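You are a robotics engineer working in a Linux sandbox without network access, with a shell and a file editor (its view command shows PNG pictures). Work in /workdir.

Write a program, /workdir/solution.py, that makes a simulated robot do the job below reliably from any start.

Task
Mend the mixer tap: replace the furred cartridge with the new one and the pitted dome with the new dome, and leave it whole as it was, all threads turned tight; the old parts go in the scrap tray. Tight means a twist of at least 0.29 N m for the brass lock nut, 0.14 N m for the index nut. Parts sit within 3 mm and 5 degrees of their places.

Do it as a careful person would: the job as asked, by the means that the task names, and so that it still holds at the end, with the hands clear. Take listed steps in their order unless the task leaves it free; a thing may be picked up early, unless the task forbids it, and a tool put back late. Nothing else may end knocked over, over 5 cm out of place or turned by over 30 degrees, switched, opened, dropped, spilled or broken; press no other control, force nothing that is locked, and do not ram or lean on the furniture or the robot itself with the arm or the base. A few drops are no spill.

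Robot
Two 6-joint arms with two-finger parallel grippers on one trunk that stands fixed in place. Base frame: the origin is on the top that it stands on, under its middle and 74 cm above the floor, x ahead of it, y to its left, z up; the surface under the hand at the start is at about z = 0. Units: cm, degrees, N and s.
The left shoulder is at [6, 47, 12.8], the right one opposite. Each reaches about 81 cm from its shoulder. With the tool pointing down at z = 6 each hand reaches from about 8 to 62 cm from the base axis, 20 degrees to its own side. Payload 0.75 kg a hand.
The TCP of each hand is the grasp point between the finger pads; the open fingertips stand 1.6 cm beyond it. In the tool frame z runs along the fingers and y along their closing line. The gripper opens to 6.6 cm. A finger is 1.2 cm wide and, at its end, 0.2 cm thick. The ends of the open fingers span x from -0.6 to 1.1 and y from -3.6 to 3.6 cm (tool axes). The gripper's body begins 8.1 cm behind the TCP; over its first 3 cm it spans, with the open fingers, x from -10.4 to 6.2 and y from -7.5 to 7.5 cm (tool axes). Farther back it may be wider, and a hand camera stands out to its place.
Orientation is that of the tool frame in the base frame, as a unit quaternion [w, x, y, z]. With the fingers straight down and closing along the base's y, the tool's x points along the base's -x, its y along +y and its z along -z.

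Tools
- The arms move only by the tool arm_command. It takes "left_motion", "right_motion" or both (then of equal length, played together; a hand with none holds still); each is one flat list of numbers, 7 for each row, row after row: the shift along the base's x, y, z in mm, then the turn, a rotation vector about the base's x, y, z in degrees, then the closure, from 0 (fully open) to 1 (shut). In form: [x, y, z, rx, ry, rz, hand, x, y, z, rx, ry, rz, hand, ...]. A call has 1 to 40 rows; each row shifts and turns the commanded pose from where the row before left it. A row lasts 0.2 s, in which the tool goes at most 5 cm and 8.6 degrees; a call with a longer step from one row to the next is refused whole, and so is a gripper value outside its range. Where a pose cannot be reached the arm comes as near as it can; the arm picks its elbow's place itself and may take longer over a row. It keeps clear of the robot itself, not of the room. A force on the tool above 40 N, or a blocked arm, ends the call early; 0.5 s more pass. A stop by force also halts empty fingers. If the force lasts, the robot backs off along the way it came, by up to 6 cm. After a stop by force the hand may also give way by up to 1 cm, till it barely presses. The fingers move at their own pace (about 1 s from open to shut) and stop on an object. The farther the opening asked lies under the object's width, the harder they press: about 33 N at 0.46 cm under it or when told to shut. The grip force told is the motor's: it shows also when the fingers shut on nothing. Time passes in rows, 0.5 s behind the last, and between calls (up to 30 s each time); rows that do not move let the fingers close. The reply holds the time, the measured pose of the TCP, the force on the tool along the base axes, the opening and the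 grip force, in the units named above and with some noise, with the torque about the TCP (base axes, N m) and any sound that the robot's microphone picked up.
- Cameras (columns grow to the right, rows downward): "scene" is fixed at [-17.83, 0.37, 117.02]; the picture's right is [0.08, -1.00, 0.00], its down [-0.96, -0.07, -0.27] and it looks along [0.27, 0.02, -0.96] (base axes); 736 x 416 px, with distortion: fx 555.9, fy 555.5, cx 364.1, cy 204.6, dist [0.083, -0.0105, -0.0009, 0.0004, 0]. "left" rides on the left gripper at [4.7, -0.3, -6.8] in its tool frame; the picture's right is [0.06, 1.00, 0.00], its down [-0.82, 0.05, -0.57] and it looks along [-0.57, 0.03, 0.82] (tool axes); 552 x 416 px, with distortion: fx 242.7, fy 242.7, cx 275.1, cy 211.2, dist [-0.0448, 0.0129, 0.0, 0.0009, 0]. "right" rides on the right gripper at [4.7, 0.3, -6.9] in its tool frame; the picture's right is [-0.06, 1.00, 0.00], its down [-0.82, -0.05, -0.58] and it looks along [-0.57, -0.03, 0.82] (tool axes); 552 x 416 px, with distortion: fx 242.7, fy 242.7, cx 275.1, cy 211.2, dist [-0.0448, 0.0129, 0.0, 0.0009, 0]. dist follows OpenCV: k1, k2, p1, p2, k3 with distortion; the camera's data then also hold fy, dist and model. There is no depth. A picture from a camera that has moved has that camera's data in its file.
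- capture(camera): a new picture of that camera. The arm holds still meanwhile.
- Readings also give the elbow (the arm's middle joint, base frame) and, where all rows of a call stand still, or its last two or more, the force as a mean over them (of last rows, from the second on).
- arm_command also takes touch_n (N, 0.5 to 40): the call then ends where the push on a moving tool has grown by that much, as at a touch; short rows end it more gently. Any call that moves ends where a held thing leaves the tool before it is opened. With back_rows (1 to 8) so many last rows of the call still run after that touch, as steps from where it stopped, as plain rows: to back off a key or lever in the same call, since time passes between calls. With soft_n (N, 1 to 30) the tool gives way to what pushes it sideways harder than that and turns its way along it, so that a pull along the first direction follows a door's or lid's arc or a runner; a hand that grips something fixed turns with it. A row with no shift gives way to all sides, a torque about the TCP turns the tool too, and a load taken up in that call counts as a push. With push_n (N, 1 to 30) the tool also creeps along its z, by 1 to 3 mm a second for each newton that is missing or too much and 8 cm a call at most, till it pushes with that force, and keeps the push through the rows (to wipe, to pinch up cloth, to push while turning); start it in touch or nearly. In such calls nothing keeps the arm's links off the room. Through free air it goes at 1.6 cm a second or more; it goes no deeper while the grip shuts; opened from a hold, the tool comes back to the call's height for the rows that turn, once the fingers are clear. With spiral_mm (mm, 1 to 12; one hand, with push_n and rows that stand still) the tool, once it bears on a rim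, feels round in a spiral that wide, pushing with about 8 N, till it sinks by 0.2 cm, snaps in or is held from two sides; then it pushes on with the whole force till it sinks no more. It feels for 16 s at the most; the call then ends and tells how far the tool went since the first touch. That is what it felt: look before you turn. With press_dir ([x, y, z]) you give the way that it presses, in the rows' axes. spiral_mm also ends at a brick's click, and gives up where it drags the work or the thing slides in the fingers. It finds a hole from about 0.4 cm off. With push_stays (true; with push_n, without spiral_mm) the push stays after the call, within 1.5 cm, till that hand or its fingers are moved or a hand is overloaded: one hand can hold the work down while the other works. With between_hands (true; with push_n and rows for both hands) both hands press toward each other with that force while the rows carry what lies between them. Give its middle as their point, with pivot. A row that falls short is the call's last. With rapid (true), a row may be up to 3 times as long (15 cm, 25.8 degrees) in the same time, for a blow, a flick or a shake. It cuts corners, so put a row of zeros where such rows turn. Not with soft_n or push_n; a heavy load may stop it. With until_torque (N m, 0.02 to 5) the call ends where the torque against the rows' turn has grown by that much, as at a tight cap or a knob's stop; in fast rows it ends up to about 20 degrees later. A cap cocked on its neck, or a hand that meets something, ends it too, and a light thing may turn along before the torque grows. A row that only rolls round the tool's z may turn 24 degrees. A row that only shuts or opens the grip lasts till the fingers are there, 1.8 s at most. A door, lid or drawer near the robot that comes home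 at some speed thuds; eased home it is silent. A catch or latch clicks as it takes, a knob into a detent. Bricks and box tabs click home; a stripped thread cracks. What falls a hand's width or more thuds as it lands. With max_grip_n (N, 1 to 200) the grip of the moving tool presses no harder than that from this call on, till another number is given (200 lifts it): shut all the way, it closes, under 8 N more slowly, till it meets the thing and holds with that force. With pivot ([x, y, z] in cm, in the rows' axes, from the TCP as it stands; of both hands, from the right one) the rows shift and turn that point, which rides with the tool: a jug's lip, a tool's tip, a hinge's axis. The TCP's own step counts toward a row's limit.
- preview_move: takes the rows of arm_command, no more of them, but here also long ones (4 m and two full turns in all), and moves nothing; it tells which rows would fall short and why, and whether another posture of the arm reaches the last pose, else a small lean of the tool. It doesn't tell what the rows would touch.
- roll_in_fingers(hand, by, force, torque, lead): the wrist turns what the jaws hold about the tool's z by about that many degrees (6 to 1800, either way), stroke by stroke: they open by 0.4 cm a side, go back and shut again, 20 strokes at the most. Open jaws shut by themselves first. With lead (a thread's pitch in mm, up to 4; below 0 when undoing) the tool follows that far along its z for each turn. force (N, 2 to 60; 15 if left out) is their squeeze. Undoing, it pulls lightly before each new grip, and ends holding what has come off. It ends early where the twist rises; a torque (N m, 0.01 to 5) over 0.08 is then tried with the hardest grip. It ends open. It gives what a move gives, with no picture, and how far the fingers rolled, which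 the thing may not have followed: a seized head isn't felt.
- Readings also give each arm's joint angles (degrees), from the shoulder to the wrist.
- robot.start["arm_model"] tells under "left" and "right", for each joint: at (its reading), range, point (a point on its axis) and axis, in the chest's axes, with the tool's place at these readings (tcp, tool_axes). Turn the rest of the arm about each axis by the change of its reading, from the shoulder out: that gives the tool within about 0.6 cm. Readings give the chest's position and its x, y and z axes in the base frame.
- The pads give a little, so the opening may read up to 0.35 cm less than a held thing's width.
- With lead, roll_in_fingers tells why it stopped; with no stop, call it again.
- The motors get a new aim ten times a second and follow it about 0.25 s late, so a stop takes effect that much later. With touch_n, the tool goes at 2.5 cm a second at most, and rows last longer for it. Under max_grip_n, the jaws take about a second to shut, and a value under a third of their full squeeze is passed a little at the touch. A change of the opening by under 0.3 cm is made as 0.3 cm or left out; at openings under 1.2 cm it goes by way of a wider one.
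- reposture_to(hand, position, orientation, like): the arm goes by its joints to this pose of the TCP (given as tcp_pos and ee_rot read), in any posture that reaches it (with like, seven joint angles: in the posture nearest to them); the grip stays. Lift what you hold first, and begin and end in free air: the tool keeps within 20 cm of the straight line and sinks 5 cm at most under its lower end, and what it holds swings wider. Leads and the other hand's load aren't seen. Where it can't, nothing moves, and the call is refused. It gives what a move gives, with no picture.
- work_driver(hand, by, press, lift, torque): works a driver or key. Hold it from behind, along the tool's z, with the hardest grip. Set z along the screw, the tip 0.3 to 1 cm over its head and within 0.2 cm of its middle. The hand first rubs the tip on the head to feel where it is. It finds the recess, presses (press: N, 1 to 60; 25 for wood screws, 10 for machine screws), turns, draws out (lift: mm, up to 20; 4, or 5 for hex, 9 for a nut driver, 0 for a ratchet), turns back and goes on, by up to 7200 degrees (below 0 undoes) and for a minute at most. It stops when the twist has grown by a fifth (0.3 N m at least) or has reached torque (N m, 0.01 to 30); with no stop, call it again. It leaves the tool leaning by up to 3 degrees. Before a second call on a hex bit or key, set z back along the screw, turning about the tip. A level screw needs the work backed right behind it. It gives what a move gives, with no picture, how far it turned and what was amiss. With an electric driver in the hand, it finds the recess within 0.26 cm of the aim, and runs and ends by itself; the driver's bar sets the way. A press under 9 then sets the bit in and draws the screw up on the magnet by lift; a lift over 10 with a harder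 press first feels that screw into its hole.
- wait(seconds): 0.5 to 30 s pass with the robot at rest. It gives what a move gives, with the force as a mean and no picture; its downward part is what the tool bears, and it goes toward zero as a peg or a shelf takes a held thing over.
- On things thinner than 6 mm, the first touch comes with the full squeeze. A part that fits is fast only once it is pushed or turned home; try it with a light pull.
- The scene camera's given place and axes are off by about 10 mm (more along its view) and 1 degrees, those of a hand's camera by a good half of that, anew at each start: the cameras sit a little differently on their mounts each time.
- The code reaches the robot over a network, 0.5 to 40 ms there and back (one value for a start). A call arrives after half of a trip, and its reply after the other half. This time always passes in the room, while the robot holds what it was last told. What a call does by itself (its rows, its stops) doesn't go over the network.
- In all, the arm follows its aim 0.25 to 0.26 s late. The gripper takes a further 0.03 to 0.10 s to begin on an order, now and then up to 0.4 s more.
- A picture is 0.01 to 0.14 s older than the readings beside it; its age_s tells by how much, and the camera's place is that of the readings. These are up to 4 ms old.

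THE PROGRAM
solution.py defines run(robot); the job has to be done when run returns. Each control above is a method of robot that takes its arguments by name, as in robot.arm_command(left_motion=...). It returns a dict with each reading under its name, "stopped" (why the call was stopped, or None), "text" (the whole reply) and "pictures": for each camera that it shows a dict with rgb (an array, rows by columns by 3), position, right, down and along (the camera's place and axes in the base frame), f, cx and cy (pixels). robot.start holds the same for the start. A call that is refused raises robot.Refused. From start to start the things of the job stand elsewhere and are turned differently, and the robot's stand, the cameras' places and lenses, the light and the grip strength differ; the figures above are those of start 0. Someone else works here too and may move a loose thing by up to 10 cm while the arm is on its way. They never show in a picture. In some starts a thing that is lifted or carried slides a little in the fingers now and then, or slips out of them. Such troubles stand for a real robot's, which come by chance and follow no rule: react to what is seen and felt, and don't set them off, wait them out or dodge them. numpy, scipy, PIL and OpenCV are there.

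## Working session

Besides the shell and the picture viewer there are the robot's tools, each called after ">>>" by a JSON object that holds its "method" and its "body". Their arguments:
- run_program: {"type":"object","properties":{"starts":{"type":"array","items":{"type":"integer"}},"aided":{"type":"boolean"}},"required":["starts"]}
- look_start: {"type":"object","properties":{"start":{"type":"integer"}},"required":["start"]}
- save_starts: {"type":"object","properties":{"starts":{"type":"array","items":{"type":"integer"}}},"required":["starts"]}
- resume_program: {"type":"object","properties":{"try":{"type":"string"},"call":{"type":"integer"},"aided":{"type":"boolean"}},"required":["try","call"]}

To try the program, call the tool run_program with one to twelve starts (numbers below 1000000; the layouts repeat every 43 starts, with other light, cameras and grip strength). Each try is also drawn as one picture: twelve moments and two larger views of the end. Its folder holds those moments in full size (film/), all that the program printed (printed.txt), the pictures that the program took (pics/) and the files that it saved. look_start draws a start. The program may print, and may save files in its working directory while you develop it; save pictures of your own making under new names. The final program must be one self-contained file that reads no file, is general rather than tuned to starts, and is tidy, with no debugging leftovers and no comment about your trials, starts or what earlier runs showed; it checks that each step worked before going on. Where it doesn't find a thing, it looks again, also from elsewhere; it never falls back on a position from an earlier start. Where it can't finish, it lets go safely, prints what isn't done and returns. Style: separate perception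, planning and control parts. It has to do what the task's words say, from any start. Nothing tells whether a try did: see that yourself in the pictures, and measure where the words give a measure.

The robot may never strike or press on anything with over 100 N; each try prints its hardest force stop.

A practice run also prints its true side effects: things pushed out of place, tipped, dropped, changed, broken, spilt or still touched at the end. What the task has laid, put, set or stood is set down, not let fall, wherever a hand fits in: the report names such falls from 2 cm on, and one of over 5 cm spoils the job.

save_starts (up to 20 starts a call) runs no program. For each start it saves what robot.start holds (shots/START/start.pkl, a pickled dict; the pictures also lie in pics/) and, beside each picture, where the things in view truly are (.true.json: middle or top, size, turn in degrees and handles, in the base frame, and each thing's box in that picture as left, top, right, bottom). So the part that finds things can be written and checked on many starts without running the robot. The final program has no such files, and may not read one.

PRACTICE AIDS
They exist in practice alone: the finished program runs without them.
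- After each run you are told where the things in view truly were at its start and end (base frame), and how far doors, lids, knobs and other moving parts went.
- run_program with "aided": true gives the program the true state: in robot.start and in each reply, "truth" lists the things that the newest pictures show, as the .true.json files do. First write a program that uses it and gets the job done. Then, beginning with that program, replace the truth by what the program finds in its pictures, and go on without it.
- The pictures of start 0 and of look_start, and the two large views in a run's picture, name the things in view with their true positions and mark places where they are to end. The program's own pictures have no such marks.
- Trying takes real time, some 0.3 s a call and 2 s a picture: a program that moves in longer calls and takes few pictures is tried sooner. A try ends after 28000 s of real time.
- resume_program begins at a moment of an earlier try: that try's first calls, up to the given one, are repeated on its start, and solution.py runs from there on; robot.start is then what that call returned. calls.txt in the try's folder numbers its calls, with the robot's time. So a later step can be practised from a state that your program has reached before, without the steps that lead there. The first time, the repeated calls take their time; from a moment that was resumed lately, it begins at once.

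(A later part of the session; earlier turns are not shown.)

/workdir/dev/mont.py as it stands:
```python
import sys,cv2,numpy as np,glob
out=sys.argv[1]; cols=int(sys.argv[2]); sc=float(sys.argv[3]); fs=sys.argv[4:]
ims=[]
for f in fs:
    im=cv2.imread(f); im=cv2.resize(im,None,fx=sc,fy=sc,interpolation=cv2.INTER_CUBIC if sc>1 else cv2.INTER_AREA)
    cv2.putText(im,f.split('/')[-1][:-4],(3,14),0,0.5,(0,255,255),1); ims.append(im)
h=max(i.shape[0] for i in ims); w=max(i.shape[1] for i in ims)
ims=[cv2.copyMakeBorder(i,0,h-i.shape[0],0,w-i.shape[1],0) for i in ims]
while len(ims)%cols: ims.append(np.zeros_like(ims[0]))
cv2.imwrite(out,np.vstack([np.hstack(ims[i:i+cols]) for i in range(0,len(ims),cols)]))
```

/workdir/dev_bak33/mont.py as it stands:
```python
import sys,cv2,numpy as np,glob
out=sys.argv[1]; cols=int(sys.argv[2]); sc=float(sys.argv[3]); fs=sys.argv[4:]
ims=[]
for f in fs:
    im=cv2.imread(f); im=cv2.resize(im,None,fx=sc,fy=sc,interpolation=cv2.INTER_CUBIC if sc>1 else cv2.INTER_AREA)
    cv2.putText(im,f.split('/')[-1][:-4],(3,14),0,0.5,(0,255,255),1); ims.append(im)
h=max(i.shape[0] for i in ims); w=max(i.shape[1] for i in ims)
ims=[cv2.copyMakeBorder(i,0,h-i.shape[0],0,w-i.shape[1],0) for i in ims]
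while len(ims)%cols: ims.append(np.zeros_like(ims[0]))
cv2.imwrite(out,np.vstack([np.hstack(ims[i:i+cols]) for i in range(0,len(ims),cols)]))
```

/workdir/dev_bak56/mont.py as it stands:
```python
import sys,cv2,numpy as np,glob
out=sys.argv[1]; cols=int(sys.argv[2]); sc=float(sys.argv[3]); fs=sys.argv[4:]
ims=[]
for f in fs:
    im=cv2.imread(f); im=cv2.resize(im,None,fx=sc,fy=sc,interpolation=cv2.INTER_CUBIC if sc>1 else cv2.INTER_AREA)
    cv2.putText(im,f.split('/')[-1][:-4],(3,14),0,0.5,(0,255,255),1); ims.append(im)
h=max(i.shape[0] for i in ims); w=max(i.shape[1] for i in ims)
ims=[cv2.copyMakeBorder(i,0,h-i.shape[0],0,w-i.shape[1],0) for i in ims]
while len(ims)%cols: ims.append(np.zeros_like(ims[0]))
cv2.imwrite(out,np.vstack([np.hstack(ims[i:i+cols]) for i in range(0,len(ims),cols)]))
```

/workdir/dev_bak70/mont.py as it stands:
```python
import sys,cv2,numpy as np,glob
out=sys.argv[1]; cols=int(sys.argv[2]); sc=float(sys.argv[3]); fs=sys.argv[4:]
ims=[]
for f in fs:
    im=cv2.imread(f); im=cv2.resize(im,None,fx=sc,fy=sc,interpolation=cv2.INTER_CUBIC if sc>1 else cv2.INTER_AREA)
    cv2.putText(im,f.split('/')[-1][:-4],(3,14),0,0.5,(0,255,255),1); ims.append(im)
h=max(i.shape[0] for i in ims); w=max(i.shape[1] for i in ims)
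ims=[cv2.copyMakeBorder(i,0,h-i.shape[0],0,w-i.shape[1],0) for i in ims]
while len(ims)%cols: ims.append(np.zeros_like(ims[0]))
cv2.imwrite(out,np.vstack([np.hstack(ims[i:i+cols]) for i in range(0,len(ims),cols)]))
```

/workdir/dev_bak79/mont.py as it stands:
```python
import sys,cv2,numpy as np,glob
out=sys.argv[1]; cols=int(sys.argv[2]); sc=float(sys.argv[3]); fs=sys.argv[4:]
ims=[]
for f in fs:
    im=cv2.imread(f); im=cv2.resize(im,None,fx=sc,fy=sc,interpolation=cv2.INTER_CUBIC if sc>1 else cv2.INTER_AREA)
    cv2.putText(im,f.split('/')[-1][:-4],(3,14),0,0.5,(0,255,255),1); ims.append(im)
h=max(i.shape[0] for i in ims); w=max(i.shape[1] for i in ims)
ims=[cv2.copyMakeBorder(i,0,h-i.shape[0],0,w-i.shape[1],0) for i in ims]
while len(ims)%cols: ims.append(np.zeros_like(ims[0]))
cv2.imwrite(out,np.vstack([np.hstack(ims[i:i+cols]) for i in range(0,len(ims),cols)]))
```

```bash
cd /workdir/dev && cat x_slip.py x_left.py mk.sh ed.py; grep -n "def \|^class \|^[A-Z_]* *[,=]" p1_see.py
```

```text
SRNG=np.random.default_rng(int(os.getcwd().split('start')[-1])*7+int(os.path.basename(os.getcwd())[:3]))
_carry2=Hand.carry
def carry2(s,part):
    DEV['slip']=None; r=_carry2(s,part)
    n=DEV.setdefault('slips',[])
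    if len(n)<4 and n.count(part)<1 and SRNG.uniform()<0.42: DEV['slip']=SRNG.uniform(2,52)
    return r
Hand.carry=carry2
_travel=Hand.travel
def travel(s,path):
    if s.part and s.held and DEV.get('slip'):
        p=s.pose.p
        for k,q in enumerate(path):
            n=s.model.tool(q).p; DEV['slip']-=np.linalg.norm(n-p); p=n
            if DEV['slip']<=0:
                DEV['slip']=None; DEV['slips'].append(s.part); _travel(s,path[:k+1]); log('SLIP',s.part.name,s.foot,'from tap',(s.foot-s.tap)[:2])
                held=s.held; s.open(min(6.6,s.width+0.9)); s.rest(4); s.close(30); s.held=held; s.rest(1); log('NOT SLIPPED'); return _travel(s,path[k:])
    return _travel(s,path)
Hand.travel=travel

def knock(job):
    h=job.hand; part=h.part; b=job.bench
    if part is not LEVER or DEV.get('gap'): return
    DEV['gap']=1
    spots=b.cells[b.bare]; spots=spots[(b.room_for(part,spots)>4.5)&(spots[:,0]>8)]
    obs=b.obstacles(); tree=cKDTree(obs[:,:2]); found=None
    for spot in sorted(spots[np.linalg.norm((spots-h.chain.shoulder)[:,:2],axis=1)<59],key=lambda s:np.linalg.norm(s-job.left.chain.shoulder))[:150]:
        for t in (0,40,-40,80,-80,130,-130):
            goal=hand_pose(at_height(spot,1.0+part.grip),heading(spot-h.chain.shoulder)+t); q=h.model.joints_for(goal)
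            if q is None or tree.query(surface(part.shape,goal@h.hold)[:,:2])[0].min()<1.5: continue
            if room_on_way_up(h.model,goal,part.width+1.0,obs)>0.8 and h.way_to(goal): found=goal; break
        if found: break
    if not found: log('no left spot'); return
    h.go(found); log('LEFTDROP',part.name,h.foot); h.open(min(6.6,part.width+1.0)); h.rest(8); raise Trouble('test drop')
_hf=Job.hand_for
def hand_for(s,part,place):
    if part is LEVER and s.plan_pick(s.left,part,place): return s.left
    return _hf(s,part,place)
Job.hand_for=hand_for
#!/bin/bash
cd /workdir/dev; cat "$@" > ../solution.py; python3 -m py_compile ../solution.py
def sub(f,*pairs):
    s=open(f).read()
    for a,b in pairs:
        if isinstance(a,tuple):
            i=s.index(a[0]); j=s.index(a[1],i) if a[1] else len(s); s=s[:i]+b+s[j:]
        else:
            assert a in s,(f,a); s=s.replace(a,b)
    open(f,'w').write(s)
8:def ramp(values, low, high):
12:def sample(image, pixels):
22:def square_grid(reach, step):
27:def level_grid(reach, step):
31:def grown(mask, size):
35:def opened(mask, size):
39:def closed(mask, size):
43:def convex(mask):
48:def patches(mask):
54:class View:
57:    def __init__(self, rgb, lens, camera, covered=(), joints=None):
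71:    def _paints(self, tone):
91:    def pixels(self, points):
95:    def shows(self, paint, points):
98:    def sees(self, points):
101:    def edges_near(self, pixels, normals, reach):
113:class Shape:
120:    def __init__(self, profile, bars=(), bore=0.0):
142:    def _along(first, step, spacing):
147:    def _ring(radius, z, spacing):
152:    def in_sight(self, points, eye):
158:    def painted(self, eye):
167:    def outline(self, eye):
191:def shoulder(radius, height, rounding, paint, steps=3):
197:def dome_shape(wall, top, bore=0.0):
202:def cartridge_shape(head, stem):
209:class Part:
212:    def __init__(self, name, shape, seat, grip, width):
217:INDEX_NUT = Part("index nut", Shape([
220:LEVER = Part("lever", Shape([
223:LOCK_NUT = Part("lock nut", Shape([
226:OLD_DOME = Part("pitted dome", dome_shape("green", "green"), seat=12.9, grip=3.0, width=5.35)
227:NEW_DOME = Part("new dome", dome_shape(None, "grey", bore=1.3), seat=12.9, grip=3.0, width=5.35)
228:OLD_CARTRIDGE = Part("furred cartridge", cartridge_shape(None, "brass"), seat=10.6, grip=5.5, width=3.37)
229:NEW_CARTRIDGE = Part("new cartridge", cartridge_shape("blue", None), seat=10.6, grip=5.5, width=3.37)
230:TAP_BODY = Shape([(2.7, 0, False, None), (2.7, 12.9, True, None), (2.0, 12.9, False, "brass"),
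232:MAST_FOOT = Shape([(5.1, 0, True, "grey"), (5.1, 4.2, True, "grey"), (4.5, 4.2, False, None), (3.6, 4.2, False, None),
234:MAST_PLACE = np.array([-0.2, 0.0, 0.0])
235:BOARD_HEIGHT, BOARD_HALF, SPOUT_HEADING = 4.3, np.array([4.5, 7.8]), 120.0
236:TRAY_FLOOR, TRAY_RIM, TRAY_HALF = 0.4, 2.5, 6.2
241:def standing(point, yaw=0.0):
245:def resting(shape, spot, attitude):
252:def drawn(view, shape, pose):
261:def edge_match(view, pixels, normals):
268:def paint_share(view, paint, points):
275:def judge(view, shape, pose):
289:def align(view, shape, pose, reach, depth):
306:def spin(views, shape, pose, reach=180.0):
313:    def match(view, turned):
322:def refine(views, shape, pose, prior, spread):
327:    def moved(x):
331:    def misfit(x):
349:def colour_seeds(view, shape, near, reach, count):
366:def find(view, shape, near, reach, depth=0.3, count=6, guesses=()):
379:def most_seen(sightings):
381:    def support(one):
390:def find_held(view, shape, expected):
411:def find_on_tap(view, shape, seat, rise):
421:def best_fit(views, shape, poses, shifts, spread):
440:def find_leaning(views, shape, seat, rise):
452:def find_fallen(views, shape, spot):
471:def find_covered(views, vacant, shape):
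482:def spot_is_bare(view, shape, pose):
489:def find_tray(views, near, reach):
506:def finger_shadows(lens, mount, opening):
518:class Calibration:
527:    def __init__(self, model):
532:    def expect_tap(self, pose, spread, yaw_spread):
536:    def tap_pose(self, tap=None):
540:    def _finger_outline(self, mount, opening):
552:    def fit_fingers(self, rgb, opening):
557:        def contrast(shift):
574:    def _finger_misfit(self, errors):
578:    def _mark_misfit(self, errors, tap):
584:    def solve(self):
585:        def misfit(x):
592:    def _screws_in(self, view, reach):
606:    def fit_tap(self, views, shape, height, reach, screws):
621:    def quality(self):
625:    def swing(self, angle):
631:    def agree_with(self, tap):
```

```bash
cd /workdir/dev && sed -n 205,505p p1_see.py
```

```text
                  (0.46, 6.4, True, stem), (0.46, 8.3, False, stem), (0.22, 8.45, False, stem),
                  (0.22, 10.0, False, None)])


class Part:
    """A part of the tap: how high its foot sits on the tap, and where and how wide it is gripped."""

    def __init__(self, name, shape, seat, grip, width):
        self.name, self.shape, self.seat, self.grip, self.width = name, shape, seat, grip, width
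        self.opening = min(MAX_OPENING, width + 1.7)


INDEX_NUT = Part("index nut", Shape([
    (0.3, 0, True, None), (1.2, 0, True, None), *shoulder(1.2, 1.6, 0.3, None, 2), (0.9, 1.6, True, "red"),
    (0.65, 1.6, True, None), (0.48, 1.6, True, "blue"), (0, 1.6, False, None)]), seat=19.7, grip=2.0, width=2.3)
LEVER = Part("lever", Shape([
    (0.5, 0, True, None), (2.18, 0, True, None), *shoulder(2.18, 2.4, 0.4, None, 2), (1.85, 2.4, True, "mirror"),
    (0.3, 2.4, True, None)], bars=[[(2.5, y, 2.1), (9, y, 3.3)] for y in (1, -1)]), seat=17.3, grip=2.0, width=4.34)
LOCK_NUT = Part("lock nut", Shape([
    (2.0, 0, True, None), (2.36, 0, True, None), (2.36, 3.3, True, "brass"), (1.35, 3.3, True, None)]),
    seat=13.0, grip=2.7, width=4.7)
OLD_DOME = Part("pitted dome", dome_shape("green", "green"), seat=12.9, grip=3.0, width=5.35)
NEW_DOME = Part("new dome", dome_shape(None, "grey", bore=1.3), seat=12.9, grip=3.0, width=5.35)
OLD_CARTRIDGE = Part("furred cartridge", cartridge_shape(None, "brass"), seat=10.6, grip=5.5, width=3.37)
NEW_CARTRIDGE = Part("new cartridge", cartridge_shape("blue", None), seat=10.6, grip=5.5, width=3.37)
TAP_BODY = Shape([(2.7, 0, False, None), (2.7, 12.9, True, None), (2.0, 12.9, False, "brass"),
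                  (2.0, 13.9, True, "brass"), (1.8, 13.9, True, None)])
MAST_FOOT = Shape([(5.1, 0, True, "grey"), (5.1, 4.2, True, "grey"), (4.5, 4.2, False, None), (3.6, 4.2, False, None),
                   (3.6, 7.0, False, None)])
MAST_PLACE = np.array([-0.2, 0.0, 0.0])
BOARD_HEIGHT, BOARD_HALF, SPOUT_HEADING = 4.3, np.array([4.5, 7.8]), 120.0
TRAY_FLOOR, TRAY_RIM, TRAY_HALF = 0.4, 2.5, 6.2

Sighting = namedtuple("Sighting", "pose score")


def standing(point, yaw=0.0):
    return Pose(np.array(point, float), turn(UP * yaw))


def resting(shape, spot, attitude):
    """The pose of a part that rests on an end or on its side, with its middle over `spot`."""
    axis = attitude[:, 2]
    height = shape.radius if abs(axis[2]) < 0.5 else shape.height / 2
    return Pose(spot + UP * height - axis * shape.height / 2, attitude)


def drawn(view, shape, pose):
    """The part's outline at `pose`: points in its own frame, their pixels and the normals there."""
    points, runs = shape.outline(pose.to_local(view.camera.p))
    pixels = view.pixels(pose.to_world(points))
    along = view.pixels(pose.to_world(points + 0.01 * runs)) - pixels
    along /= np.linalg.norm(along, axis=1, keepdims=True) + 1e-9
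    return points, pixels, np.c_[along[:, 1], -along[:, 0]]


def edge_match(view, pixels, normals):
    """How well the picture's edges run along an outline; leading axes of `pixels` are hypotheses."""
    doubled = np.c_[normals[:, 0] ** 2 - normals[:, 1] ** 2, 2 * normals[:, 0] * normals[:, 1]]
    seen = np.maximum(sample(view.open, pixels).sum(-1), 0.6 * len(normals) + 1)
    return (sample(view.grain, pixels) * doubled).sum((-1, -2)) / seen


def paint_share(view, paint, points):
    """How much of these points shows the paint; leading axes of `points` are hypotheses."""
    pixels = view.pixels(points)
    seen = np.maximum(sample(view.open, pixels).sum(-1), 0.6 * points.shape[-2] + 1e-3)
    return sample(view.paints[paint], pixels).sum(-1) / seen


def judge(view, shape, pose):
    """From 0 to 1: how well both the outline and the colours of the part show at `pose`."""
    painted = shape.painted(pose.to_local(view.camera.p))
    for chrome in ("grey", "mirror") if on_side(pose) else ():
        painted.pop(chrome, None)  # it mirrors the wood then
    colour = min((paint_share(view, paint, pose.to_world(points)) for paint, points in painted.items()), default=1.0)
    points, pixels, normals = drawn(view, shape, pose)
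    score = max(edge_match(view, pixels, normals), 0.0) * ramp(colour, 0.1, 0.55)
    if shape.bore and not leans(pose):
        hole = np.linalg.norm(points[:, :2], axis=1) < shape.bore + 0.05
        score *= ramp(edge_match(view, pixels[hole], normals[hole]), 0.1, 0.5)
    return float(score)


def align(view, shape, pose, reach, depth):
    """Shift the part across the line of sight, and by up to `depth` along it, to the best match."""
    _, pixels, normals = drawn(view, shape, pose)
    middle = view.camera.to_local(pose.to_world(UP * shape.face))
    centre, distance = view.lens.project(middle), np.linalg.norm(middle)
    reach *= view.lens.f / max(middle[2], 3.0)
    shifts = square_grid(reach + 1.5, max(1.2, reach / 12)).reshape(-1, 2)
    steps = min(int(depth / distance / 0.035), 10)
    best = (-1.0, 1.0, np.zeros(2))
    for scale in 1 + 0.035 * np.arange(-steps, steps + 1):
        scores = edge_match(view, centre + (pixels - centre) / scale + shifts[:, None], normals)
        if scores.max() > best[0]:
            best = (scores.max(), scale, shifts[scores.argmax()])
    moved = unit(view.lens.rays(centre + best[2])[0]) * distance * best[1]
    return pose.shifted(view.camera.R @ (moved - middle))


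def spin(views, shape, pose, reach=180.0):
    """Turn the part about its own axis to where its bars match best."""
    poses = [Pose(pose.p, pose.R @ turn(UP * angle)) for angle in np.arange(-reach, reach, 1.5)]
    points = np.vstack([np.linspace(first, last, 20) for first, last in shape.bars])
    runs = np.repeat(shape.bars[:, 1] - shape.bars[:, 0], 20, axis=0)
    inside = np.linspace(*shape.bars.mean(0), 20)

    def match(view, turned):
        pixels = view.pixels(turned.to_world(points))
        along = view.pixels(turned.to_world(points + 1e-3 * runs)) - pixels
        normals = along[:, ::-1] * [1, -1] / (np.linalg.norm(along, axis=1, keepdims=True) + 1e-9)
        return edge_match(view, pixels, normals) + paint_share(view, "grey", turned.to_world(inside))

    return max(poses, key=lambda turned: sum(match(view, turned) for view in views))


def refine(views, shape, pose, prior, spread):
    """Fit the outline to the edges. `spread`: how far the place and the turn may lie from `prior`."""
    spread = np.maximum(np.asarray(spread, float), 1e-3)
    middle = UP * shape.face

    def moved(x):
        rotation = turn(x[3:]) @ pose.R
        return Pose(pose.to_world(middle) + x[:3] - rotation @ middle, rotation)

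    def misfit(x):
        now = moved(x)
        gaps = np.concatenate([((view.pixels(now.to_world(points)) - edges) * normals).sum(1)
                               for view, points, edges, normals in pairs])
        stray = np.r_[now.to_world(middle) - prior.to_world(middle), rotvec_of(now.R @ prior.R.T)] / spread
        return np.r_[np.sign(gaps) * np.sqrt(np.log1p((gaps / 0.7) ** 2)) * 0.7, stray]

    x = np.zeros(6)
    for reach in (3.0, 2.0, 1.5):
        pairs = []
        for view in views:
            points, pixels, normals = drawn(view, shape, moved(x))
            edges, found = view.edges_near(pixels, normals, reach)
            pairs.append((view, points[found], edges[found], normals[found]))
        x = least_squares(misfit, x, x_scale=np.minimum(spread, [0.3, 0.3, 0.3, 3, 3, 3]), max_nfev=12).x
    return moved(x)


def colour_seeds(view, shape, near, reach, count):
    """Places around `near`, on its level, where the part's colours stand out from their surroundings."""
    places = level_grid(reach, 0.25 * shape.radius) + near.p
    shown = view.sees(places + near.R[:, 2] * shape.face) > 0
    turned = Pose(np.zeros(3), near.R)
    around = turned.to_world([level(a) * 1.6 * shape.radius + UP * shape.face for a in range(0, 360, 30)])
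    contrast = np.zeros(places.shape[:2], np.float32)
    for paint, (points, _) in shape.patches.items():
        points = turned.to_world(points[::len(points) // 40 + 1])
        scores = [paint_share(view, paint, some + points) - 0.6 * paint_share(view, paint, some + around)
                  for some in np.array_split(places[shown][:, None], shown.sum() // 2000 + 1)]
        contrast[shown] += np.concatenate(scores) / len(shape.patches)
    peaks = np.argwhere((contrast >= cv2.dilate(contrast, np.ones((5, 5), np.uint8))) & (contrast > 0.15))
    peaks = sorted(map(tuple, peaks), key=lambda peak: -contrast[peak])[:count]
    return [Pose(places[peak], near.R) for peak in peaks]


def find(view, shape, near, reach, depth=0.3, count=6, guesses=()):
    """Sightings of a part within `reach` of the pose `near` and `depth` of its level, the best first."""
    sightings = []
    for seed in [*guesses, *colour_seeds(view, shape, near, reach, count)]:
        pose = align(view, shape, seed, 0.3 * shape.radius, depth)
        if len(shape.bars):
            pose = spin([view], shape, pose)
        spread = [3, 3, depth / 2, 0, 0, 10 if len(shape.bars) else 0]
        pose = refine([view], shape, pose, Pose(seed.p, pose.R), spread)
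        sightings.append(Sighting(pose, judge(view, shape, pose)))
    return sorted(sightings, key=lambda sighting: -sighting.score)


def most_seen(sightings):
    """The pose that the sightings agree on best, given a list of them for each view; or None."""
    def support(one):
        agreeing = [[seen.score for seen in some if np.linalg.norm(seen.pose.p - one.pose.p) < 1.5]
                    for some in sightings]
        return one.score + sum(max(scores, default=0) for scores in agreeing)

    best = max(itertools.chain(*sightings), key=support, default=None)
    return best and best.pose


def find_held(view, shape, expected):
    """A sighting of the held part, in a frame at the fingers whose x is level and whose y is their closing line.

    The part may have slid across that line or tipped about it."""
    slides = np.array([(x, 0, z) for x in np.arange(-1.2, 1.21, 0.1) for z in np.arange(-1.8, 1.0, 0.14)])
    swivel = 10 if len(shape.bars) else 0
    centred = Pose(expected.p * [1, 0, 1] - [0, expected.R[1, 2] * shape.height / 2 * by_ends(expected), 0], expected.R)
    options = []
    for tilt in (0, 4, -4, 9, -9, 15, -15):
        pose = Pose(np.zeros(3), turn([0, tilt, 0])) @ centred
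        for _ in range(2 if swivel else 1):
            points, _, normals = drawn(view, shape, pose)
            matches = edge_match(view, view.pixels(pose.to_world(points) + slides[:, None]), normals)
            pose = pose.shifted(slides[matches.argmax()])
            if swivel:
                pose = spin([view], shape, pose, 15.0)
        pose = refine([view], shape, pose, pose, [1, 0.1, 1, 0.5, 1.5, swivel])
        options.append((Sighting(pose, judge(view, shape, pose)), abs(tilt)))
    return max(options, key=lambda option: option[0].score - 0.006 * option[1])[0]


def find_on_tap(view, shape, seat, rise):
    """The best sighting of a part on the tap's axis, at most `rise` above its seat."""
    poses = [seat.shifted(UP * z) for z in np.arange(0.0, rise + 0.01, 0.3)]
    if len(shape.bars):
        poses = [spin([view], shape, pose, 9.0) for pose in poses]
    poses = sorted(poses, key=lambda pose: -judge(view, shape, pose))[:4]
    fits = [refine([view], shape, pose, pose, [0.08, 0.08, 0.3, 0, 0, 5 if len(shape.bars) else 0]) for pose in poses]
    return max((Sighting(pose, judge(view, shape, pose)) for pose in fits), key=lambda sighting: sighting.score)


def best_fit(views, shape, poses, shifts, spread):
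    """The best sighting in all views together, from trying each of these poses with each of these shifts."""
    options = []
    for pose in poses:
        matches = 0.0
        for view in views:
            points, _, normals = (some[::3] for some in drawn(view, shape, pose))
            matches += edge_match(view, view.pixels(pose.to_world(points) + shifts[:, None]), normals)
        options.append((matches.max(), pose.shifted(shifts[matches.argmax()])))
    sightings = []
    for _, pose in sorted(options, key=lambda option: -option[0])[:6]:
        if len(shape.bars) and not on_side(pose):
            pose = spin(views, shape, pose)
        for _ in range(2):
            pose = refine(views, shape, pose, pose, spread)
        sightings.append(Sighting(pose, np.mean([judge(view, shape, pose) for view in views])))
    return max(sightings, key=lambda sighting: sighting.score)


def find_leaning(views, shape, seat, rise):
    """The best sighting of a part that may lean on the tap, at most `rise` above its seat; upright in case of doubt."""
    step, swivel = shape.angle_step, 5 if len(shape.bars) else 0
    rises = UP * np.arange(0, rise, 0.2)[:, None]
    upright = best_fit(views, shape, [seat], rises, [0.08, 0.08, 0.3, 0, 0, swivel])
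    tilts = [(x, y, 0) for x, y in square_grid(5 * step, step).reshape(-1, 2) if np.hypot(x, y) < 5.1 * step]
    shifts = (level_grid(1.0, 0.2).reshape(-1, 1, 3) + rises).reshape(-1, 3)
    leaning = best_fit(views, shape, [Pose(seat.p, turn(tilt) @ seat.R) for tilt in tilts], shifts,
                       [0.5, 0.5, 0.5, step, step, swivel])
    return upright if upright.score > leaning.score - 0.06 else leaning


def find_fallen(views, shape, spot):
    """The pose of a part that covers `spot`, upright, on its side or upside down; or None."""
    if len(shape.bars):
        on_sides = [turn([0, 7, 0]) @ turn([side, 0, 0]) for side in (90, -90)]
        reach, tips = 2.6, [np.eye(3), turn([0, -175, 0]), *on_sides]
    else:
        flat_topped = shape.face == shape.height
        reach, tips = 0.6, [turn([tip, 0, 0]) for tip in ((0, 90, 180) if flat_topped else (0, 90))]
    shifts = level_grid(shape.size / 2 + reach, 0.2).reshape(-1, 3)
    sightings = []
    for tip in tips:
        pointed = len(shape.bars) or abs(tip[2, 2]) < 0.5
        yaws = np.arange(0, 360 if pointed else 1, shape.angle_step)
        poses = [resting(shape, spot, turn(UP * yaw) @ tip) for yaw in yaws]
        sightings.append(best_fit(views, shape, poses, shifts, [0.5, 0.5, 0.2, 0, 0, 5 if pointed else 0]))
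    best = max(sightings, key=lambda sighting: sighting.score + (0.0 if leans(sighting.pose) else 0.1))
    return best.pose if best.score > min(0.28, 0.52 / np.sqrt(shape.size)) else None  # short outlines match by chance


def find_covered(views, vacant, shape):
    """The middles of the patches among the `vacant` places where all views show a thing no bigger than the part."""
    step, largest = 0.3, 5 * shape.size * shape.radius
    low, high = vacant.min(0), vacant.max(0)
    places = level_grid((high - low).max() / 2, step) + at_height((low + high) / 2, shape.radius)
    seen = np.sum([view.sees(places) > 0.9 for view in views], 0) >= 2
    free = np.max([view.shows(paint, places) for view in views for paint in ("wood", "red")], 0) > 0.5
    covered = seen & ~free & (cKDTree(vacant[:, :2]).query(places[..., :2])[0] < 0.75)
    return [places[patch].mean(0) for patch in patches(covered) if 0.5 < patch.sum() * step ** 2 < largest]


def spot_is_bare(view, shape, pose):
    grid = level_grid(shape.radius + 1.5, 0.4)
    disc = grid[np.linalg.norm(grid, axis=2) < shape.radius + 1.5]
    under_bars = [np.linspace(first, last, 12) * [1, 1, 0] for first, last in shape.bars]
    return paint_share(view, "wood", pose.to_world(np.vstack([disc, *under_bars]))) > 0.93


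def find_tray(views, near, reach):
    """The red tray's pose, or None unless the pictures show all of its rim."""
    step = 0.25
    places = level_grid(reach, step) + at_height(near, TRAY_RIM)
    red, wood = (np.max([view.shows(paint, places) for view in views], 0) > 0.5 for paint in ("red", "wood"))
    unseen = np.max([view.sees(places) for view in views], 0) < 0.5
    red &= ~wood
    if not red.any():
        return None
    tray = max(patches(grown(red, 3)), key=np.sum) & red
    centre, sides, angle = cv2.minAreaRect(places[tray][:, :2].astype(np.float32))
    cut_off = grown(tray, 3)[unseen].sum() * step > 12
    if cut_off or min(sides) < 2 * TRAY_HALF - 0.5 or max(sides) > 2 * TRAY_HALF + 4:
        return None
    return standing((*centre, 0), angle + (90 if sides[1] > sides[0] else 0))
```

```bash
cd /workdir/dev && cat x_dev.py; ls /workdir/runs | tail -14
```

```text
# ---- development harness: logging only ----
import pickle,time,traceback,os,resource
np.set_printoptions(precision=2, suppress=True, linewidth=220)
LOGF=None; META=[]; DEV=dict(n=0,truth=None,job=None,depth=0,pic=0,t=0)
def log(*a):
    global LOGF
    if LOGF is None: LOGF=open('log.txt','w')
    print('%4d'%DEV['n']+' '*DEV['depth'],*a,file=LOGF); LOGF.flush()
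class Spy:
    def __init__(s,robot): s.robot=robot; s.start=robot.start; s.Refused=robot.Refused
    def __getattr__(s,name):
        def f(**kw):
            DEV['n']+=1; r=getattr(s.robot,name)(**kw)
            if name=='capture': DEV['truth']=r.get('truth'); DEV['pic']+=1; return r
            extra=[l for l in r['text'].split('\n') if l and not l.startswith(('head pan','t:','left_','right_','chest','right joints allow','left joints allow','stops so far','taken'))]
            if extra: log('TEXT',name,extra)
            DEV['t']=r['t']
            return r
        return f
def fmt(x):
    if isinstance(x,Part): return x.name
    if isinstance(x,Shape): return next((p.name for p in ALLP if p.shape is x),'shape')
    if isinstance(x,Pose): return '%s/%.0f'%(x.p,heading(x.R[:,0])) if x.R[2,2]>0.5 else '%s/side%.0f'%(x.p,heading(x.R[:,2])) if x.R[2,2]>-0.3 else '%s/y%.0f/t%.0f'%(x.p,yaw_of(x),np.degrees(np.arccos(min(1,-x.R[2,2]))))
    if isinstance(x,Sighting): return '%s s%.2f'%(fmt(x.pose),x.score)
    if isinstance(x,Grasp): return '%s room %.1f'%(fmt(x.pose),x.room)
    if isinstance(x,float): return '%.2f'%x
    if isinstance(x,np.ndarray): return str(x) if x.size<=6 and x.ndim==1 else '.'
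    if isinstance(x,(list,tuple)): return '['+', '.join(fmt(v) for v in x[:3])+']'
    if isinstance(x,(View,Hand,Job,ArmModel)) or callable(x): return getattr(x,'side','') or '.'
    return str(x)
ALLP=[INDEX_NUT,LEVER,LOCK_NUT,OLD_DOME,NEW_DOME,OLD_CARTRIDGE,NEW_CARTRIDGE]
def truth_of(part):
    for t in DEV['truth'] or []:
        if part.name in t['name'] and 'centre' in t:
            c=np.array([*t['centre'][:2],t['foot_top_z'][0]],float)
            if part is LEVER: c-=level(t['yaw']+270)*3.45
            return c,t['yaw']+270,t['tilt']
def traced(cls,name,enter=False,after=None):
    f=getattr(cls,name)
    def g(*a,**k):
        if enter: log('>',name,*map(fmt,a[1:])); DEV['depth']+=1
        try: r=f(*a,**k)
        except Trouble as e:
            if not getattr(e,'told',0): e.told=1; log('!! TROUBLE in',name,e,'p',DEV['job'].hand.pose.p,'w',DEV['job'].hand.width)
            raise
        finally: DEV['depth']-=enter
        if not enter: log(name,*map(fmt,a[1:]),'->',fmt(r),*(after(a,r) if after else ()))
        return r
    setattr(cls,name,g)
for n in('tip_up','survey','remove','discard','stand_up','seek_fallen','seek_standing','install','pick','detach','park','scrap','mount','locate','locate_tray','free_hand','sits','check_scrap'): traced(Job,n,True)
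for n in('plan_pick','plan_put'): traced(Job,n)
for n in('grip','grip_on_tap','set_down','unscrew','screw_on','lower_onto_tap','push_home','calibrate','turn_over'): traced(Hand,n,True)
def vs(h,part,pose):
    t=truth_of(part)
    if not t or pose is None: return ()
    T=DEV.get('tap'); return ('TRUE',t[0],'tilt',t[2],'err',pose.p-t[0]-(h.tap-T if T is not None else 0))
traced(Hand,'measure',after=lambda a,r:vs(a[0],a[1],r))
traced(Hand,'inspect',after=lambda a,r:(a[0].part.name,'hold',a[0].hold.p,'pitch %.1f'%upright_pitch(a[0].hold),'s%.2f'%DEV['held'].score,*vs(a[0],a[0].part,a[0].pose@a[0].hold)))
traced(Hand,'slide',after=lambda a,r:('p',a[0].pose.p,'F',a[0].force))
traced(Hand,'close'); traced(Hand,'see_on_tap',after=lambda a,r:('s%.2f'%DEV['ontap'].score,*vs(a[0],a[1],r))); traced(Hand,'_tighten',after=lambda a,r:('z %.2f'%a[0].pose.p[2],np.array(DEV.pop('tw',[])[-22:])))
traced(Calibration,'fit_fingers'); traced(Calibration,'swing')
traced(Calibration,'fit_tap',after=lambda a,r:([len(m[1]) for m in a[0].marks],'q',a[0].quality(),a[0].model.errors,a[0].tap))
_roll=Hand.roll
def roll(s,a,**k):
    r=_roll(s,a,**k)
    if 0<a<50: DEV.setdefault('tw',[]).append(s.twist)
    return r
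Hand.roll=roll
_settle=Hand.settle
def settle(s,g,point=(0,0,0),**k):
    n=DEV['n']; _settle(s,g,point,**k)
    if DEV['n']-n>8: log('settle slow',DEV['n']-n,s.error(g,point),'elbow %.0f'%s.q[2])
Hand.settle=settle
_find,_held,_ontap=find,find_held,find_on_tap
def find_on_tap(view,shape,seat,rise):
    r=DEV['ontap']=_ontap(view,shape,seat,rise); META.append(dict(kind='ontap',pic=view.pic,shape=fmt(shape),near=tuple(seat),reach=rise,cam=tuple(view.camera),res=[(tuple(r.pose),r.score)])); return r
_read=Arm._read
def read(s,r):
    _read(s,r)
    if hasattr(s,'aim'):
        st=[f.name for f in traceback.extract_stack() if f.name not in('g','read','_call','_send','_follow','f','<lambda>')][-4:]
        DEV.setdefault('cf',open('steps.txt','w')) if 'cf' not in DEV else 0
        print(DEV['n'],s.side[0],'/'.join(st),s.pose.p,'j6 %.0f'%s.q[5],'F',s.force,'tw %.2f w %.2f'%(s.twist,s.width),'lag',s.aim-s.q,file=DEV['cf'],flush=True)
Arm._read=read
def find(view,shape,near,reach,*a,**k):
    r=_find(view,shape,near,reach,*a,**k); META.append(dict(kind='find',pic=view.pic,shape=fmt(shape),near=tuple(near),reach=reach,cam=tuple(view.camera),res=[(tuple(x.pose),x.score) for x in r]))
    if DEV['job'].bench.tap and 'locate' in ''.join(x.name for x in traceback.extract_stack()) or reach in(3.,2.): log('   find',view.pic,fmt(shape),fmt(r))
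    return r
def find_held(view,shape,exp):
    r=DEV['held']=_held(view,shape,exp); META.append(dict(kind='held',pic=view.pic,shape=fmt(shape),near=tuple(exp),cam=tuple(view.camera),res=[(tuple(r.pose),r.score)])); return r
_vinit=View.__init__
def vinit(s,rgb,lens,camera,covered=(),joints=None):
    _vinit(s,rgb,lens,camera,covered,joints); s.pic=DEV['pic']; h=DEV['job'].hand
    META.append(dict(kind='view',pic=s.pic,lens=lens.__dict__,cam=tuple(camera),covered=covered,q=joints,side=h.side,w=h.width,tool=tuple(h.pose),errors=h.model.errors.copy(),truth=DEV['truth'],tap=h.tap))
View.__init__=vinit
_survey=Job.survey
def survey(s):
    T={t['name']:t for t in s.robot.start.get('truth',[])}
    _survey(s); b=s.bench
    if 'index nut' in T: DEV['tap']=at_height(T['index nut']['centre'],0)
    log('TAP',fmt(b.tap),'true',DEV.get('tap'),'lever %.1f'%b.lever_heading,'tray',fmt(b.tray),T.get('scrap tray',{}).get('centre'),[(p.name,v.p,T.get(p.name,{}).get('centre')) for p,v in b.loose.items()])
    im=np.zeros((*b.bare.shape,3),np.uint8); im[b.seen]=90; im[b.bare]=(90,160,210); im[b.white&~b.bare]=255; im=cv2.resize(im,None,fx=5,fy=5,interpolation=0)
    for P,col in((b.clutter(),None),(b.things(),(0,160,0))):
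        for x,y,z in P[np.argsort(P[:,2])]: cv2.circle(im,(int((y+72.5)*5),int((x+14.5)*5)),1,col or ((0,0,255) if z>5 else (255,0,0)),-1)
    cv2.imwrite('map.png',im[::-1,::-1])
Job.survey=survey
_jinit=Job.__init__
def jinit(s,robot): _jinit(s,robot); DEV['job']=s
Job.__init__=jinit
_steps=Job.steps
Job.steps=lambda s:_steps(s)[:globals().get('NSTEPS',99)]
_run=run
for _n in ('survey','persist'):
    def _w(f):
        def g(*a,**k):
            try: return f(*a,**k)
            except Trouble: raise
            except Exception: log('CRASH',traceback.format_exc()); raise
        return g
    setattr(Job,_n,_w(getattr(Job,_n)))
def run(robot):
    t0=time.time(); c0=time.process_time()
    try: _run(Spy(robot))
    except Exception: log(traceback.format_exc()); raise
    finally:
        log('END t',DEV['t'],'real %.0f cpu %.0f mem %.0f'%(time.time()-t0,time.process_time()-c0,resource.getrusage(resource.RUSAGE_SELF).ru_maxrss/1024))
        h=DEV['job'].right; pickle.dump(dict(meta=META,errors=h.model.errors,tap=h.tap,start={k:v for k,v in robot.start.items()}),open('meta.pkl','wb'))
_lean=find_leaning
def find_leaning(views,shape,seat,rise):
    r=_lean(views,shape,seat,rise); a=r.pose.R[:,2]; part=next(p for p in ALLP if p.shape is shape)
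    log('find_leaning',[v.pic for v in views],fmt(r),'tilt %.0f dir %.0f'%(np.degrees(np.arccos(a[2])),heading(a)),'mid',r.pose.to_world(UP*shape.height/2),[(t['centre'],t['tilt']) for t in DEV['truth'] or [] if part.name in t['name']]); return r
_carry=Hand.carry
def carry(s,part):
    done=DEV.setdefault('dropped',set())
    if part.name in globals().get('DROP',()) and part not in done and part in s.bench.mounted:
        done.add(part); rng=np.random.default_rng(int(os.getcwd().split('start')[-1])*100+ALLP.index(part))
        lo,hi={INDEX_NUT:(1.2,3.2),LEVER:(2,4),OLD_DOME:(3,4.8),LOCK_NUT:(3,4.8),OLD_CARTRIDGE:(3.6,5.2)}[part]
        z=part.seat+rng.uniform(lo,hi); off=level(rng.uniform(0,360))*rng.uniform(0.05,0.15 if part is INDEX_NUT else 0.25)
        s.part=part; s.bench.take_off(part)
        goal=s.pose.shifted(at_height(s.tap+off,z)-s.foot); goal=s.model.reaching(goal)
        s.glide(goal,0.6); s.settle(goal); log('DROP',part.name,'foot',s.foot-s.tap)
        s.open(min(6.6,part.width+1.0)); s.rest(4); raise Trouble('test drop')
    return _carry(s,part)
Hand.carry=carry
_lower=Hand.lower_onto_tap
def lower(s,turned):
    part=s.part; done=DEV.setdefault('dropped2',set())
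    if part.name in globals().get('DROP2',()) and part not in done:
        done.add(part); rng=np.random.default_rng(int(os.getcwd().split('start')[-1])*100+50+ALLP.index(part))
        z=FITTINGS[part].entry+rng.uniform(0.2,1.3); off=level(rng.uniform(0,360))*rng.uniform(0.05,0.15 if part is INDEX_NUT else 0.25)
        above=s.placing(Pose(at_height(s.tap,max(FITTINGS[part].entry,s.bench.top)+1.3),turned)); s.go(s.model.reaching(above) or above); s.inspect()
        goal=s.placing(Pose(at_height(s.tap+off,z),turned)); goal=s.model.reaching(goal)
        s.settle(goal,s.hold.p); log('DROP',part.name,'foot',s.foot-s.tap)
        s.open(min(6.6,part.width+1.0)); s.rest(4); raise Trouble('test drop')
    return _lower(s,turned)
Hand.lower_onto_tap=lower

def tmid(part): return [(t['centre'],t['tilt']) for t in DEV['truth'] or [] if part.name in t['name']]
_bf=best_fit
def best_fit(views,shape,poses,shifts,spread):
    r=_bf(views,shape,poses,shifts,spread); DEV.setdefault('bf',[]).append(r)
    for v in views: META.append(dict(kind='fit',pic=v.pic,shape=fmt(shape),cam=tuple(v.camera),res=[(tuple(r.pose),r.score)]))
    return r
_ff=find_fallen
def find_fallen(views,shape,spot):
    DEV['bf']=[]; t=time.process_time(); out=_ff(views,shape,spot); r=next((s for s in DEV['bf'] if s.pose is out),max(DEV['bf'],key=lambda s:s.score)); part=next(p for p in ALLP if p.shape is shape)
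    del META[-len(DEV['bf'])*len(views):]
    for v in views: META.append(dict(kind='fallen',pic=v.pic,shape=fmt(shape),cam=tuple(v.camera),spot=spot,pics=[w.pic for w in views],res=[(tuple(r.pose),r.score)]))
    log('find_fallen',[v.pic for v in views],spot,fmt(r),'all',['%.2f'%s.score for s in DEV['bf']],'mid',r.pose.to_world(UP*shape.height/2),tmid(part),'%.0fs'%(time.process_time()-t),'OK' if out else 'NO'); return out
_fc=find_covered
_patches=patches
def patches(m):
    r=_patches(m); DEV['areas']=[round(float(p.sum())*0.09,1) for p in r if p.sum()*0.09>0.5]; return r
def find_covered(views,vacant,shape):
    height=shape.radius; r=_fc(views,vacant,shape); log('areas',DEV['areas'],'largest %.0f'%(5*shape.size*shape.radius)); META.append(dict(kind='covered',pic=-1,pics=[v.pic for v in views],vacant=vacant,height=height,res=[])); log('find_covered',[v.pic for v in views],[tuple(np.round(p[:2],1).tolist()) for p in r]); return r
_fg=fallen_grasp
def fallen_grasp(model,obstacles,part,place,pitches):
    r=_fg(model,obstacles,part,place,pitches)
    if 'plan_put' not in ''.join(x.name for x in traceback.extract_stack()) and part.name in globals().get('ENDS',()) and on_side(place) and _eg(model,obstacles,part,place) and part not in DEV.get('ends',()): r=None
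    if 'plan_put' not in ''.join(x.name for x in traceback.extract_stack()): log('fallen_grasp',len(pitches),fmt(r))
    return r
_eg=end_grasp
def end_grasp(*a):
    r=_eg(*a); log('end_grasp',fmt(r)); DEV.setdefault('ends',[]).append(a[2]); return r
_sib=spot_is_bare
def spot_is_bare(v,sh,p):
    r=_sib(v,sh,p); log('spot_is_bare',v.pic,r); return r
def knock(job):
    h=job.hand; part=h.part; done=DEV.setdefault('knocked',set())
    names=globals().get('KNOCK',()); start=int(os.getcwd().split('start')[-1])
    if not names or part.name!=names[start%len(names)] or part in done: return
    done.add(part); rng=np.random.default_rng(start*100+80+ALLP.index(part))
    off=level(rng.uniform(*globals().get('KDIR',(20,110))))*rng.uniform(2.0,5.0)
    goal=h.model.reaching(h.pose.shifted(at_height(h.tap+off,h.foot[2]+0.5)-h.foot))
    h.glide(goal,1.0); log('KNOCK',part.name,h.foot-h.tap); h.open(min(6.6,part.width+1.4)); h.rest(8); raise Trouble('test drop')
def spill(job):
    knock(job)
    """FALL={name:(tilt,height)}: let the part topple onto a bare spot, once."""
    h=job.hand; part=h.part; done=DEV.setdefault('fell',set())
    if part.name not in globals().get('FALL',{}) or part in done: return
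    done.add(part); tilt,z=FALL[part.name]; rng=np.random.default_rng(int(os.getcwd().split('start')[-1])*100+70+ALLP.index(part))
    spot=job.bench.parking_spots(part,h.chain.shoulder,[])[0].p
    for k in range(400):
        goal=hand_pose(spot+UP*(z+part.grip+k//100),rng.uniform(0,360),upright_pitch(h.hold)+(tilt-k//100*6 if tilt>0 else 0))
        if tilt<0 and k==0: z+=0
        if tilt<0: goal=Pose(goal.p,turn((goal@h.hold).R[:,0]*tilt*rng.choice([-1,1]))@goal.R)
        q=h.model.joints_for(goal)
        if q is not None and abs(q[5])<160 and clearance(h.model,q,6.6,job.bench.obstacles())>1.5 and route(h.model,h.q,goal,h.carry_height,h.width,job.bench.obstacles()): break
    else: log('no spill pose'); return
    h.go(goal); log('SPILL',part.name,h.foot); h.open(min(6.6,part.width+1.4)); h.rest(8); raise Trouble('test drop')
for n in('park','scrap','mount'):
    def wrapn(f):
        def g(s,*a): spill(s); return f(s,*a)
        return g
    setattr(Job,n,wrapn(getattr(Job,n)))
_use=Job.use
def use(s,h):
    if h is not s.hand: log('USE',h.side)
    _use(s,h)
Job.use=use
081_start447
081_start448
082_start400
082_start401
082_start403
082_start404
082_start405
082_start406
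082_start407
082_start408
082_start409
082_start410
082_start412
082_start413
```

```bash
cd /workdir/runs/082_start406 && ls; grep -n "SLIP\|TROUBLE\|find_covered\|find_fallen" log.txt | head -40; cat /workdir/dev/pic.sh
```

```text
calls.txt
film
film.png
log.txt
map.png
meta.pkl
pics
printed.txt
solution.py
steps.txt
65: 273    SLIP pitted dome [  9.77 -24.28  22.65] from tap [-14.15 -24.74]
68: 277    !! TROUBLE in locate_tray the part left the fingers p [  9.69 -24.57  25.56] w 0.0
74: 295    find_covered [35, 36, 37] [(7.1, -24.8), (5.9, -21.3), (9.9, -8.4)]
75: 308    find_fallen [38, 39, 40] [  7.09 -24.76   0.  ] [  5.6  -23.95   4.4 ]/y-180/t0 s0.26 all ['0.00', '0.08', '0.26'] mid [  5.6  -23.95   2.2 ] [([29.3, -10.8, 2.2], 180)] 2s OK
76: 321    find_fallen [41, 42, 43] [  5.9  -21.35   0.  ] [  5.29 -23.68   4.18]/y-180/t0 s0.24 all ['0.00', '0.07', '0.24'] mid [  5.29 -23.68   1.98] [([29.3, -10.8, 2.2], 180)] 2s OK
77: 337    find_fallen [44, 45, 46] [ 9.92 -8.37  0.  ] [ 10.76 -10.72   4.44]/y-180/t0 s0.12 all ['0.00', '0.06', '0.12'] mid [ 10.76 -10.72   2.24] [([29.3, -10.8, 2.2], 180)] 2s NO
79: 347    find_covered [47, 48, 49] [(29.0, -10.3)]
80: 361    find_fallen [50, 51, 52] [ 28.96 -10.35   0.  ] [ 29.46 -10.23   4.34]/y-180/t0 s0.69 all ['0.31', '0.36', '0.69'] mid [ 29.46 -10.23   2.14] [([29.3, -10.8, 2.2], 180)] 2s OK
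86: 373      find_covered [53, 54, 55] [(29.6, -10.2)]
87: 387      find_fallen [56, 57, 58] [ 29.64 -10.22   0.  ] [ 29.47 -10.26   4.35]/y-180/t0 s0.69 all ['0.45', '0.36', '0.69'] mid [ 29.47 -10.26   2.15] [([29.3, -10.8, 2.2], 180)] 2s OK
111: 450      find_covered [66, 67, 68] [(64.7, -54.4), (63.0, -44.5), (50.4, -41.5), (67.4, -41.3)]
112: 464      find_fallen [69, 70, 71] [ 50.37 -41.51   0.  ] [ 48.53 -42.56   2.7 ]/side31 s0.61 all ['0.16', '0.61', '0.18'] mid [ 50.43 -41.44   2.7 ] [([49.7, -42.3, 2.7], 90)] 2s OK
129: 510      find_covered [75, 76, 77] [(39.4, -33.6)]
130: 524      find_fallen [78, 79, 80] [ 39.42 -33.58   0.  ] [ 37.54 -34.63   2.68]/side30 s0.63 all ['0.18', '0.63', '0.19'] mid [ 39.45 -33.54   2.68] [([38.9, -34.2, 2.7], 90)] 2s OK
199: 763    SLIP furred cartridge [  9.56 -24.39  18.88] from tap [-14.35 -24.85]
202: 767    !! TROUBLE in locate_tray the part left the fingers p [  9.44 -24.67  24.36] w 0.0
208: 785    find_covered [103, 104, 105] [(25.2, -26.9), (3.6, -25.9), (7.1, -24.8), (5.9, -21.3), (9.9, -8.1)]
209: 798    find_fallen [106, 107, 108] [  7.09 -24.76   0.  ] [  4.58 -24.41   0.05]/0 s0.09 all ['0.09', '0.06'] mid [  4.58 -24.41   5.05] [] 4s NO
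210: 811    find_fallen [109, 110, 111] [  5.95 -21.27   0.  ] [  4.5  -24.2   -0.33]/0 s0.07 all ['0.07', '0.05'] mid [  4.5  -24.2    4.67] [] 5s NO
211: 824    find_fallen [112, 113, 114] [  3.55 -25.9    0.  ] [  4.92 -26.5    1.65]/side76 s0.06 all ['0.06', '0.06'] mid [  6.1  -21.65   1.65] [] 5s NO
212: 839    find_fallen [115, 116, 117] [ 25.21 -26.93   0.4 ] [ 17.16 -28.26   2.11]/side8 s0.39 all ['0.00', '0.39'] mid [ 22.12 -27.59   2.11] [([21.7, -27.9, 2.2], 90)] 5s OK
317:1165    SLIP lever [29.52 -6.2  22.1 ] from tap [ 5.6  -6.66]
320:1169    !! TROUBLE in lower_onto_tap the part left the fingers p [29.55 -6.16 23.86] w 0.0
327:1180      find_covered [137, 138, 139] [(41.2, -17.2)]
328:1194      find_fallen [140, 141, 142] [ 41.17 -17.18   0.  ] [ 40.23 -18.08   2.14]/side79 s0.38 all ['0.08', '0.11', '0.27', '0.38'] mid [ 40.46 -16.9    2.14] [([43.6, -17.9, 1.8], 90)] 10s OK
347:1240      find_covered [146, 147, 148] [(6.8, -24.3), (12.7, -12.3)]
348:1254      find_fallen [149, 150, 151] [ 12.68 -12.28   0.  ] [ 14.1  -15.51  -0.07]/113 s0.54 all ['0.54', '0.28', '0.17', '0.18'] mid [ 14.1  -15.51   1.13] [([12.6, -12.6, 1.7], 0)] 10s OK
365:1307    !! TROUBLE in sits the lever doesn't point the way it did p [23.98  0.47 22.35] w 6.05
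407:1445    SLIP index nut [28.14 -6.56 22.28] from tap [ 4.23 -7.02]
410:1449    !! TROUBLE in lower_onto_tap the part left the fingers p [28.17 -6.51 24.21] w 0.0
417:1461      find_covered [166, 167, 168] []
419:1464      find_covered [169] []
421:1467      find_covered [170] []
423:1476      find_covered [171, 172, 173] [(7.4, -24.4), (6.2, -21.2), (-5.9, 4.7), (-1.7, 6.1)]
425:1484      !! TROUBLE in seek_fallen the hand came too near the mast p [  6.94 -29.07   7.79] w 4.0
432:1500      find_covered [175, 176, 177] []
434:1503      find_covered [178] []
436:1506      find_covered [179] []
438:1515      find_covered [180, 181, 182] [(7.4, -24.4), (6.2, -21.2), (-6.1, 4.1), (-1.8, 6.1)]
440:1523      !! TROUBLE in seek_fallen the hand came too near the mast p [  6.74 -29.15   7.85] w 5.18
#!/bin/bash
# pic.sh run n...  -> the files of the program's n-th pictures
d=/workdir/runs/$1/pics; shift
for n in "$@"; do echo $d/$(ls $d | grep png | grep -v '^000_' | sort -n | sed -n ${n}p); done
```

```bash
cd /workdir && python3 dev/mont.py /tmp/m1.png 3 1.0 $(dev/pic.sh 082_start406 166 167 168 35 38 39)
```

```text
(no output)
```

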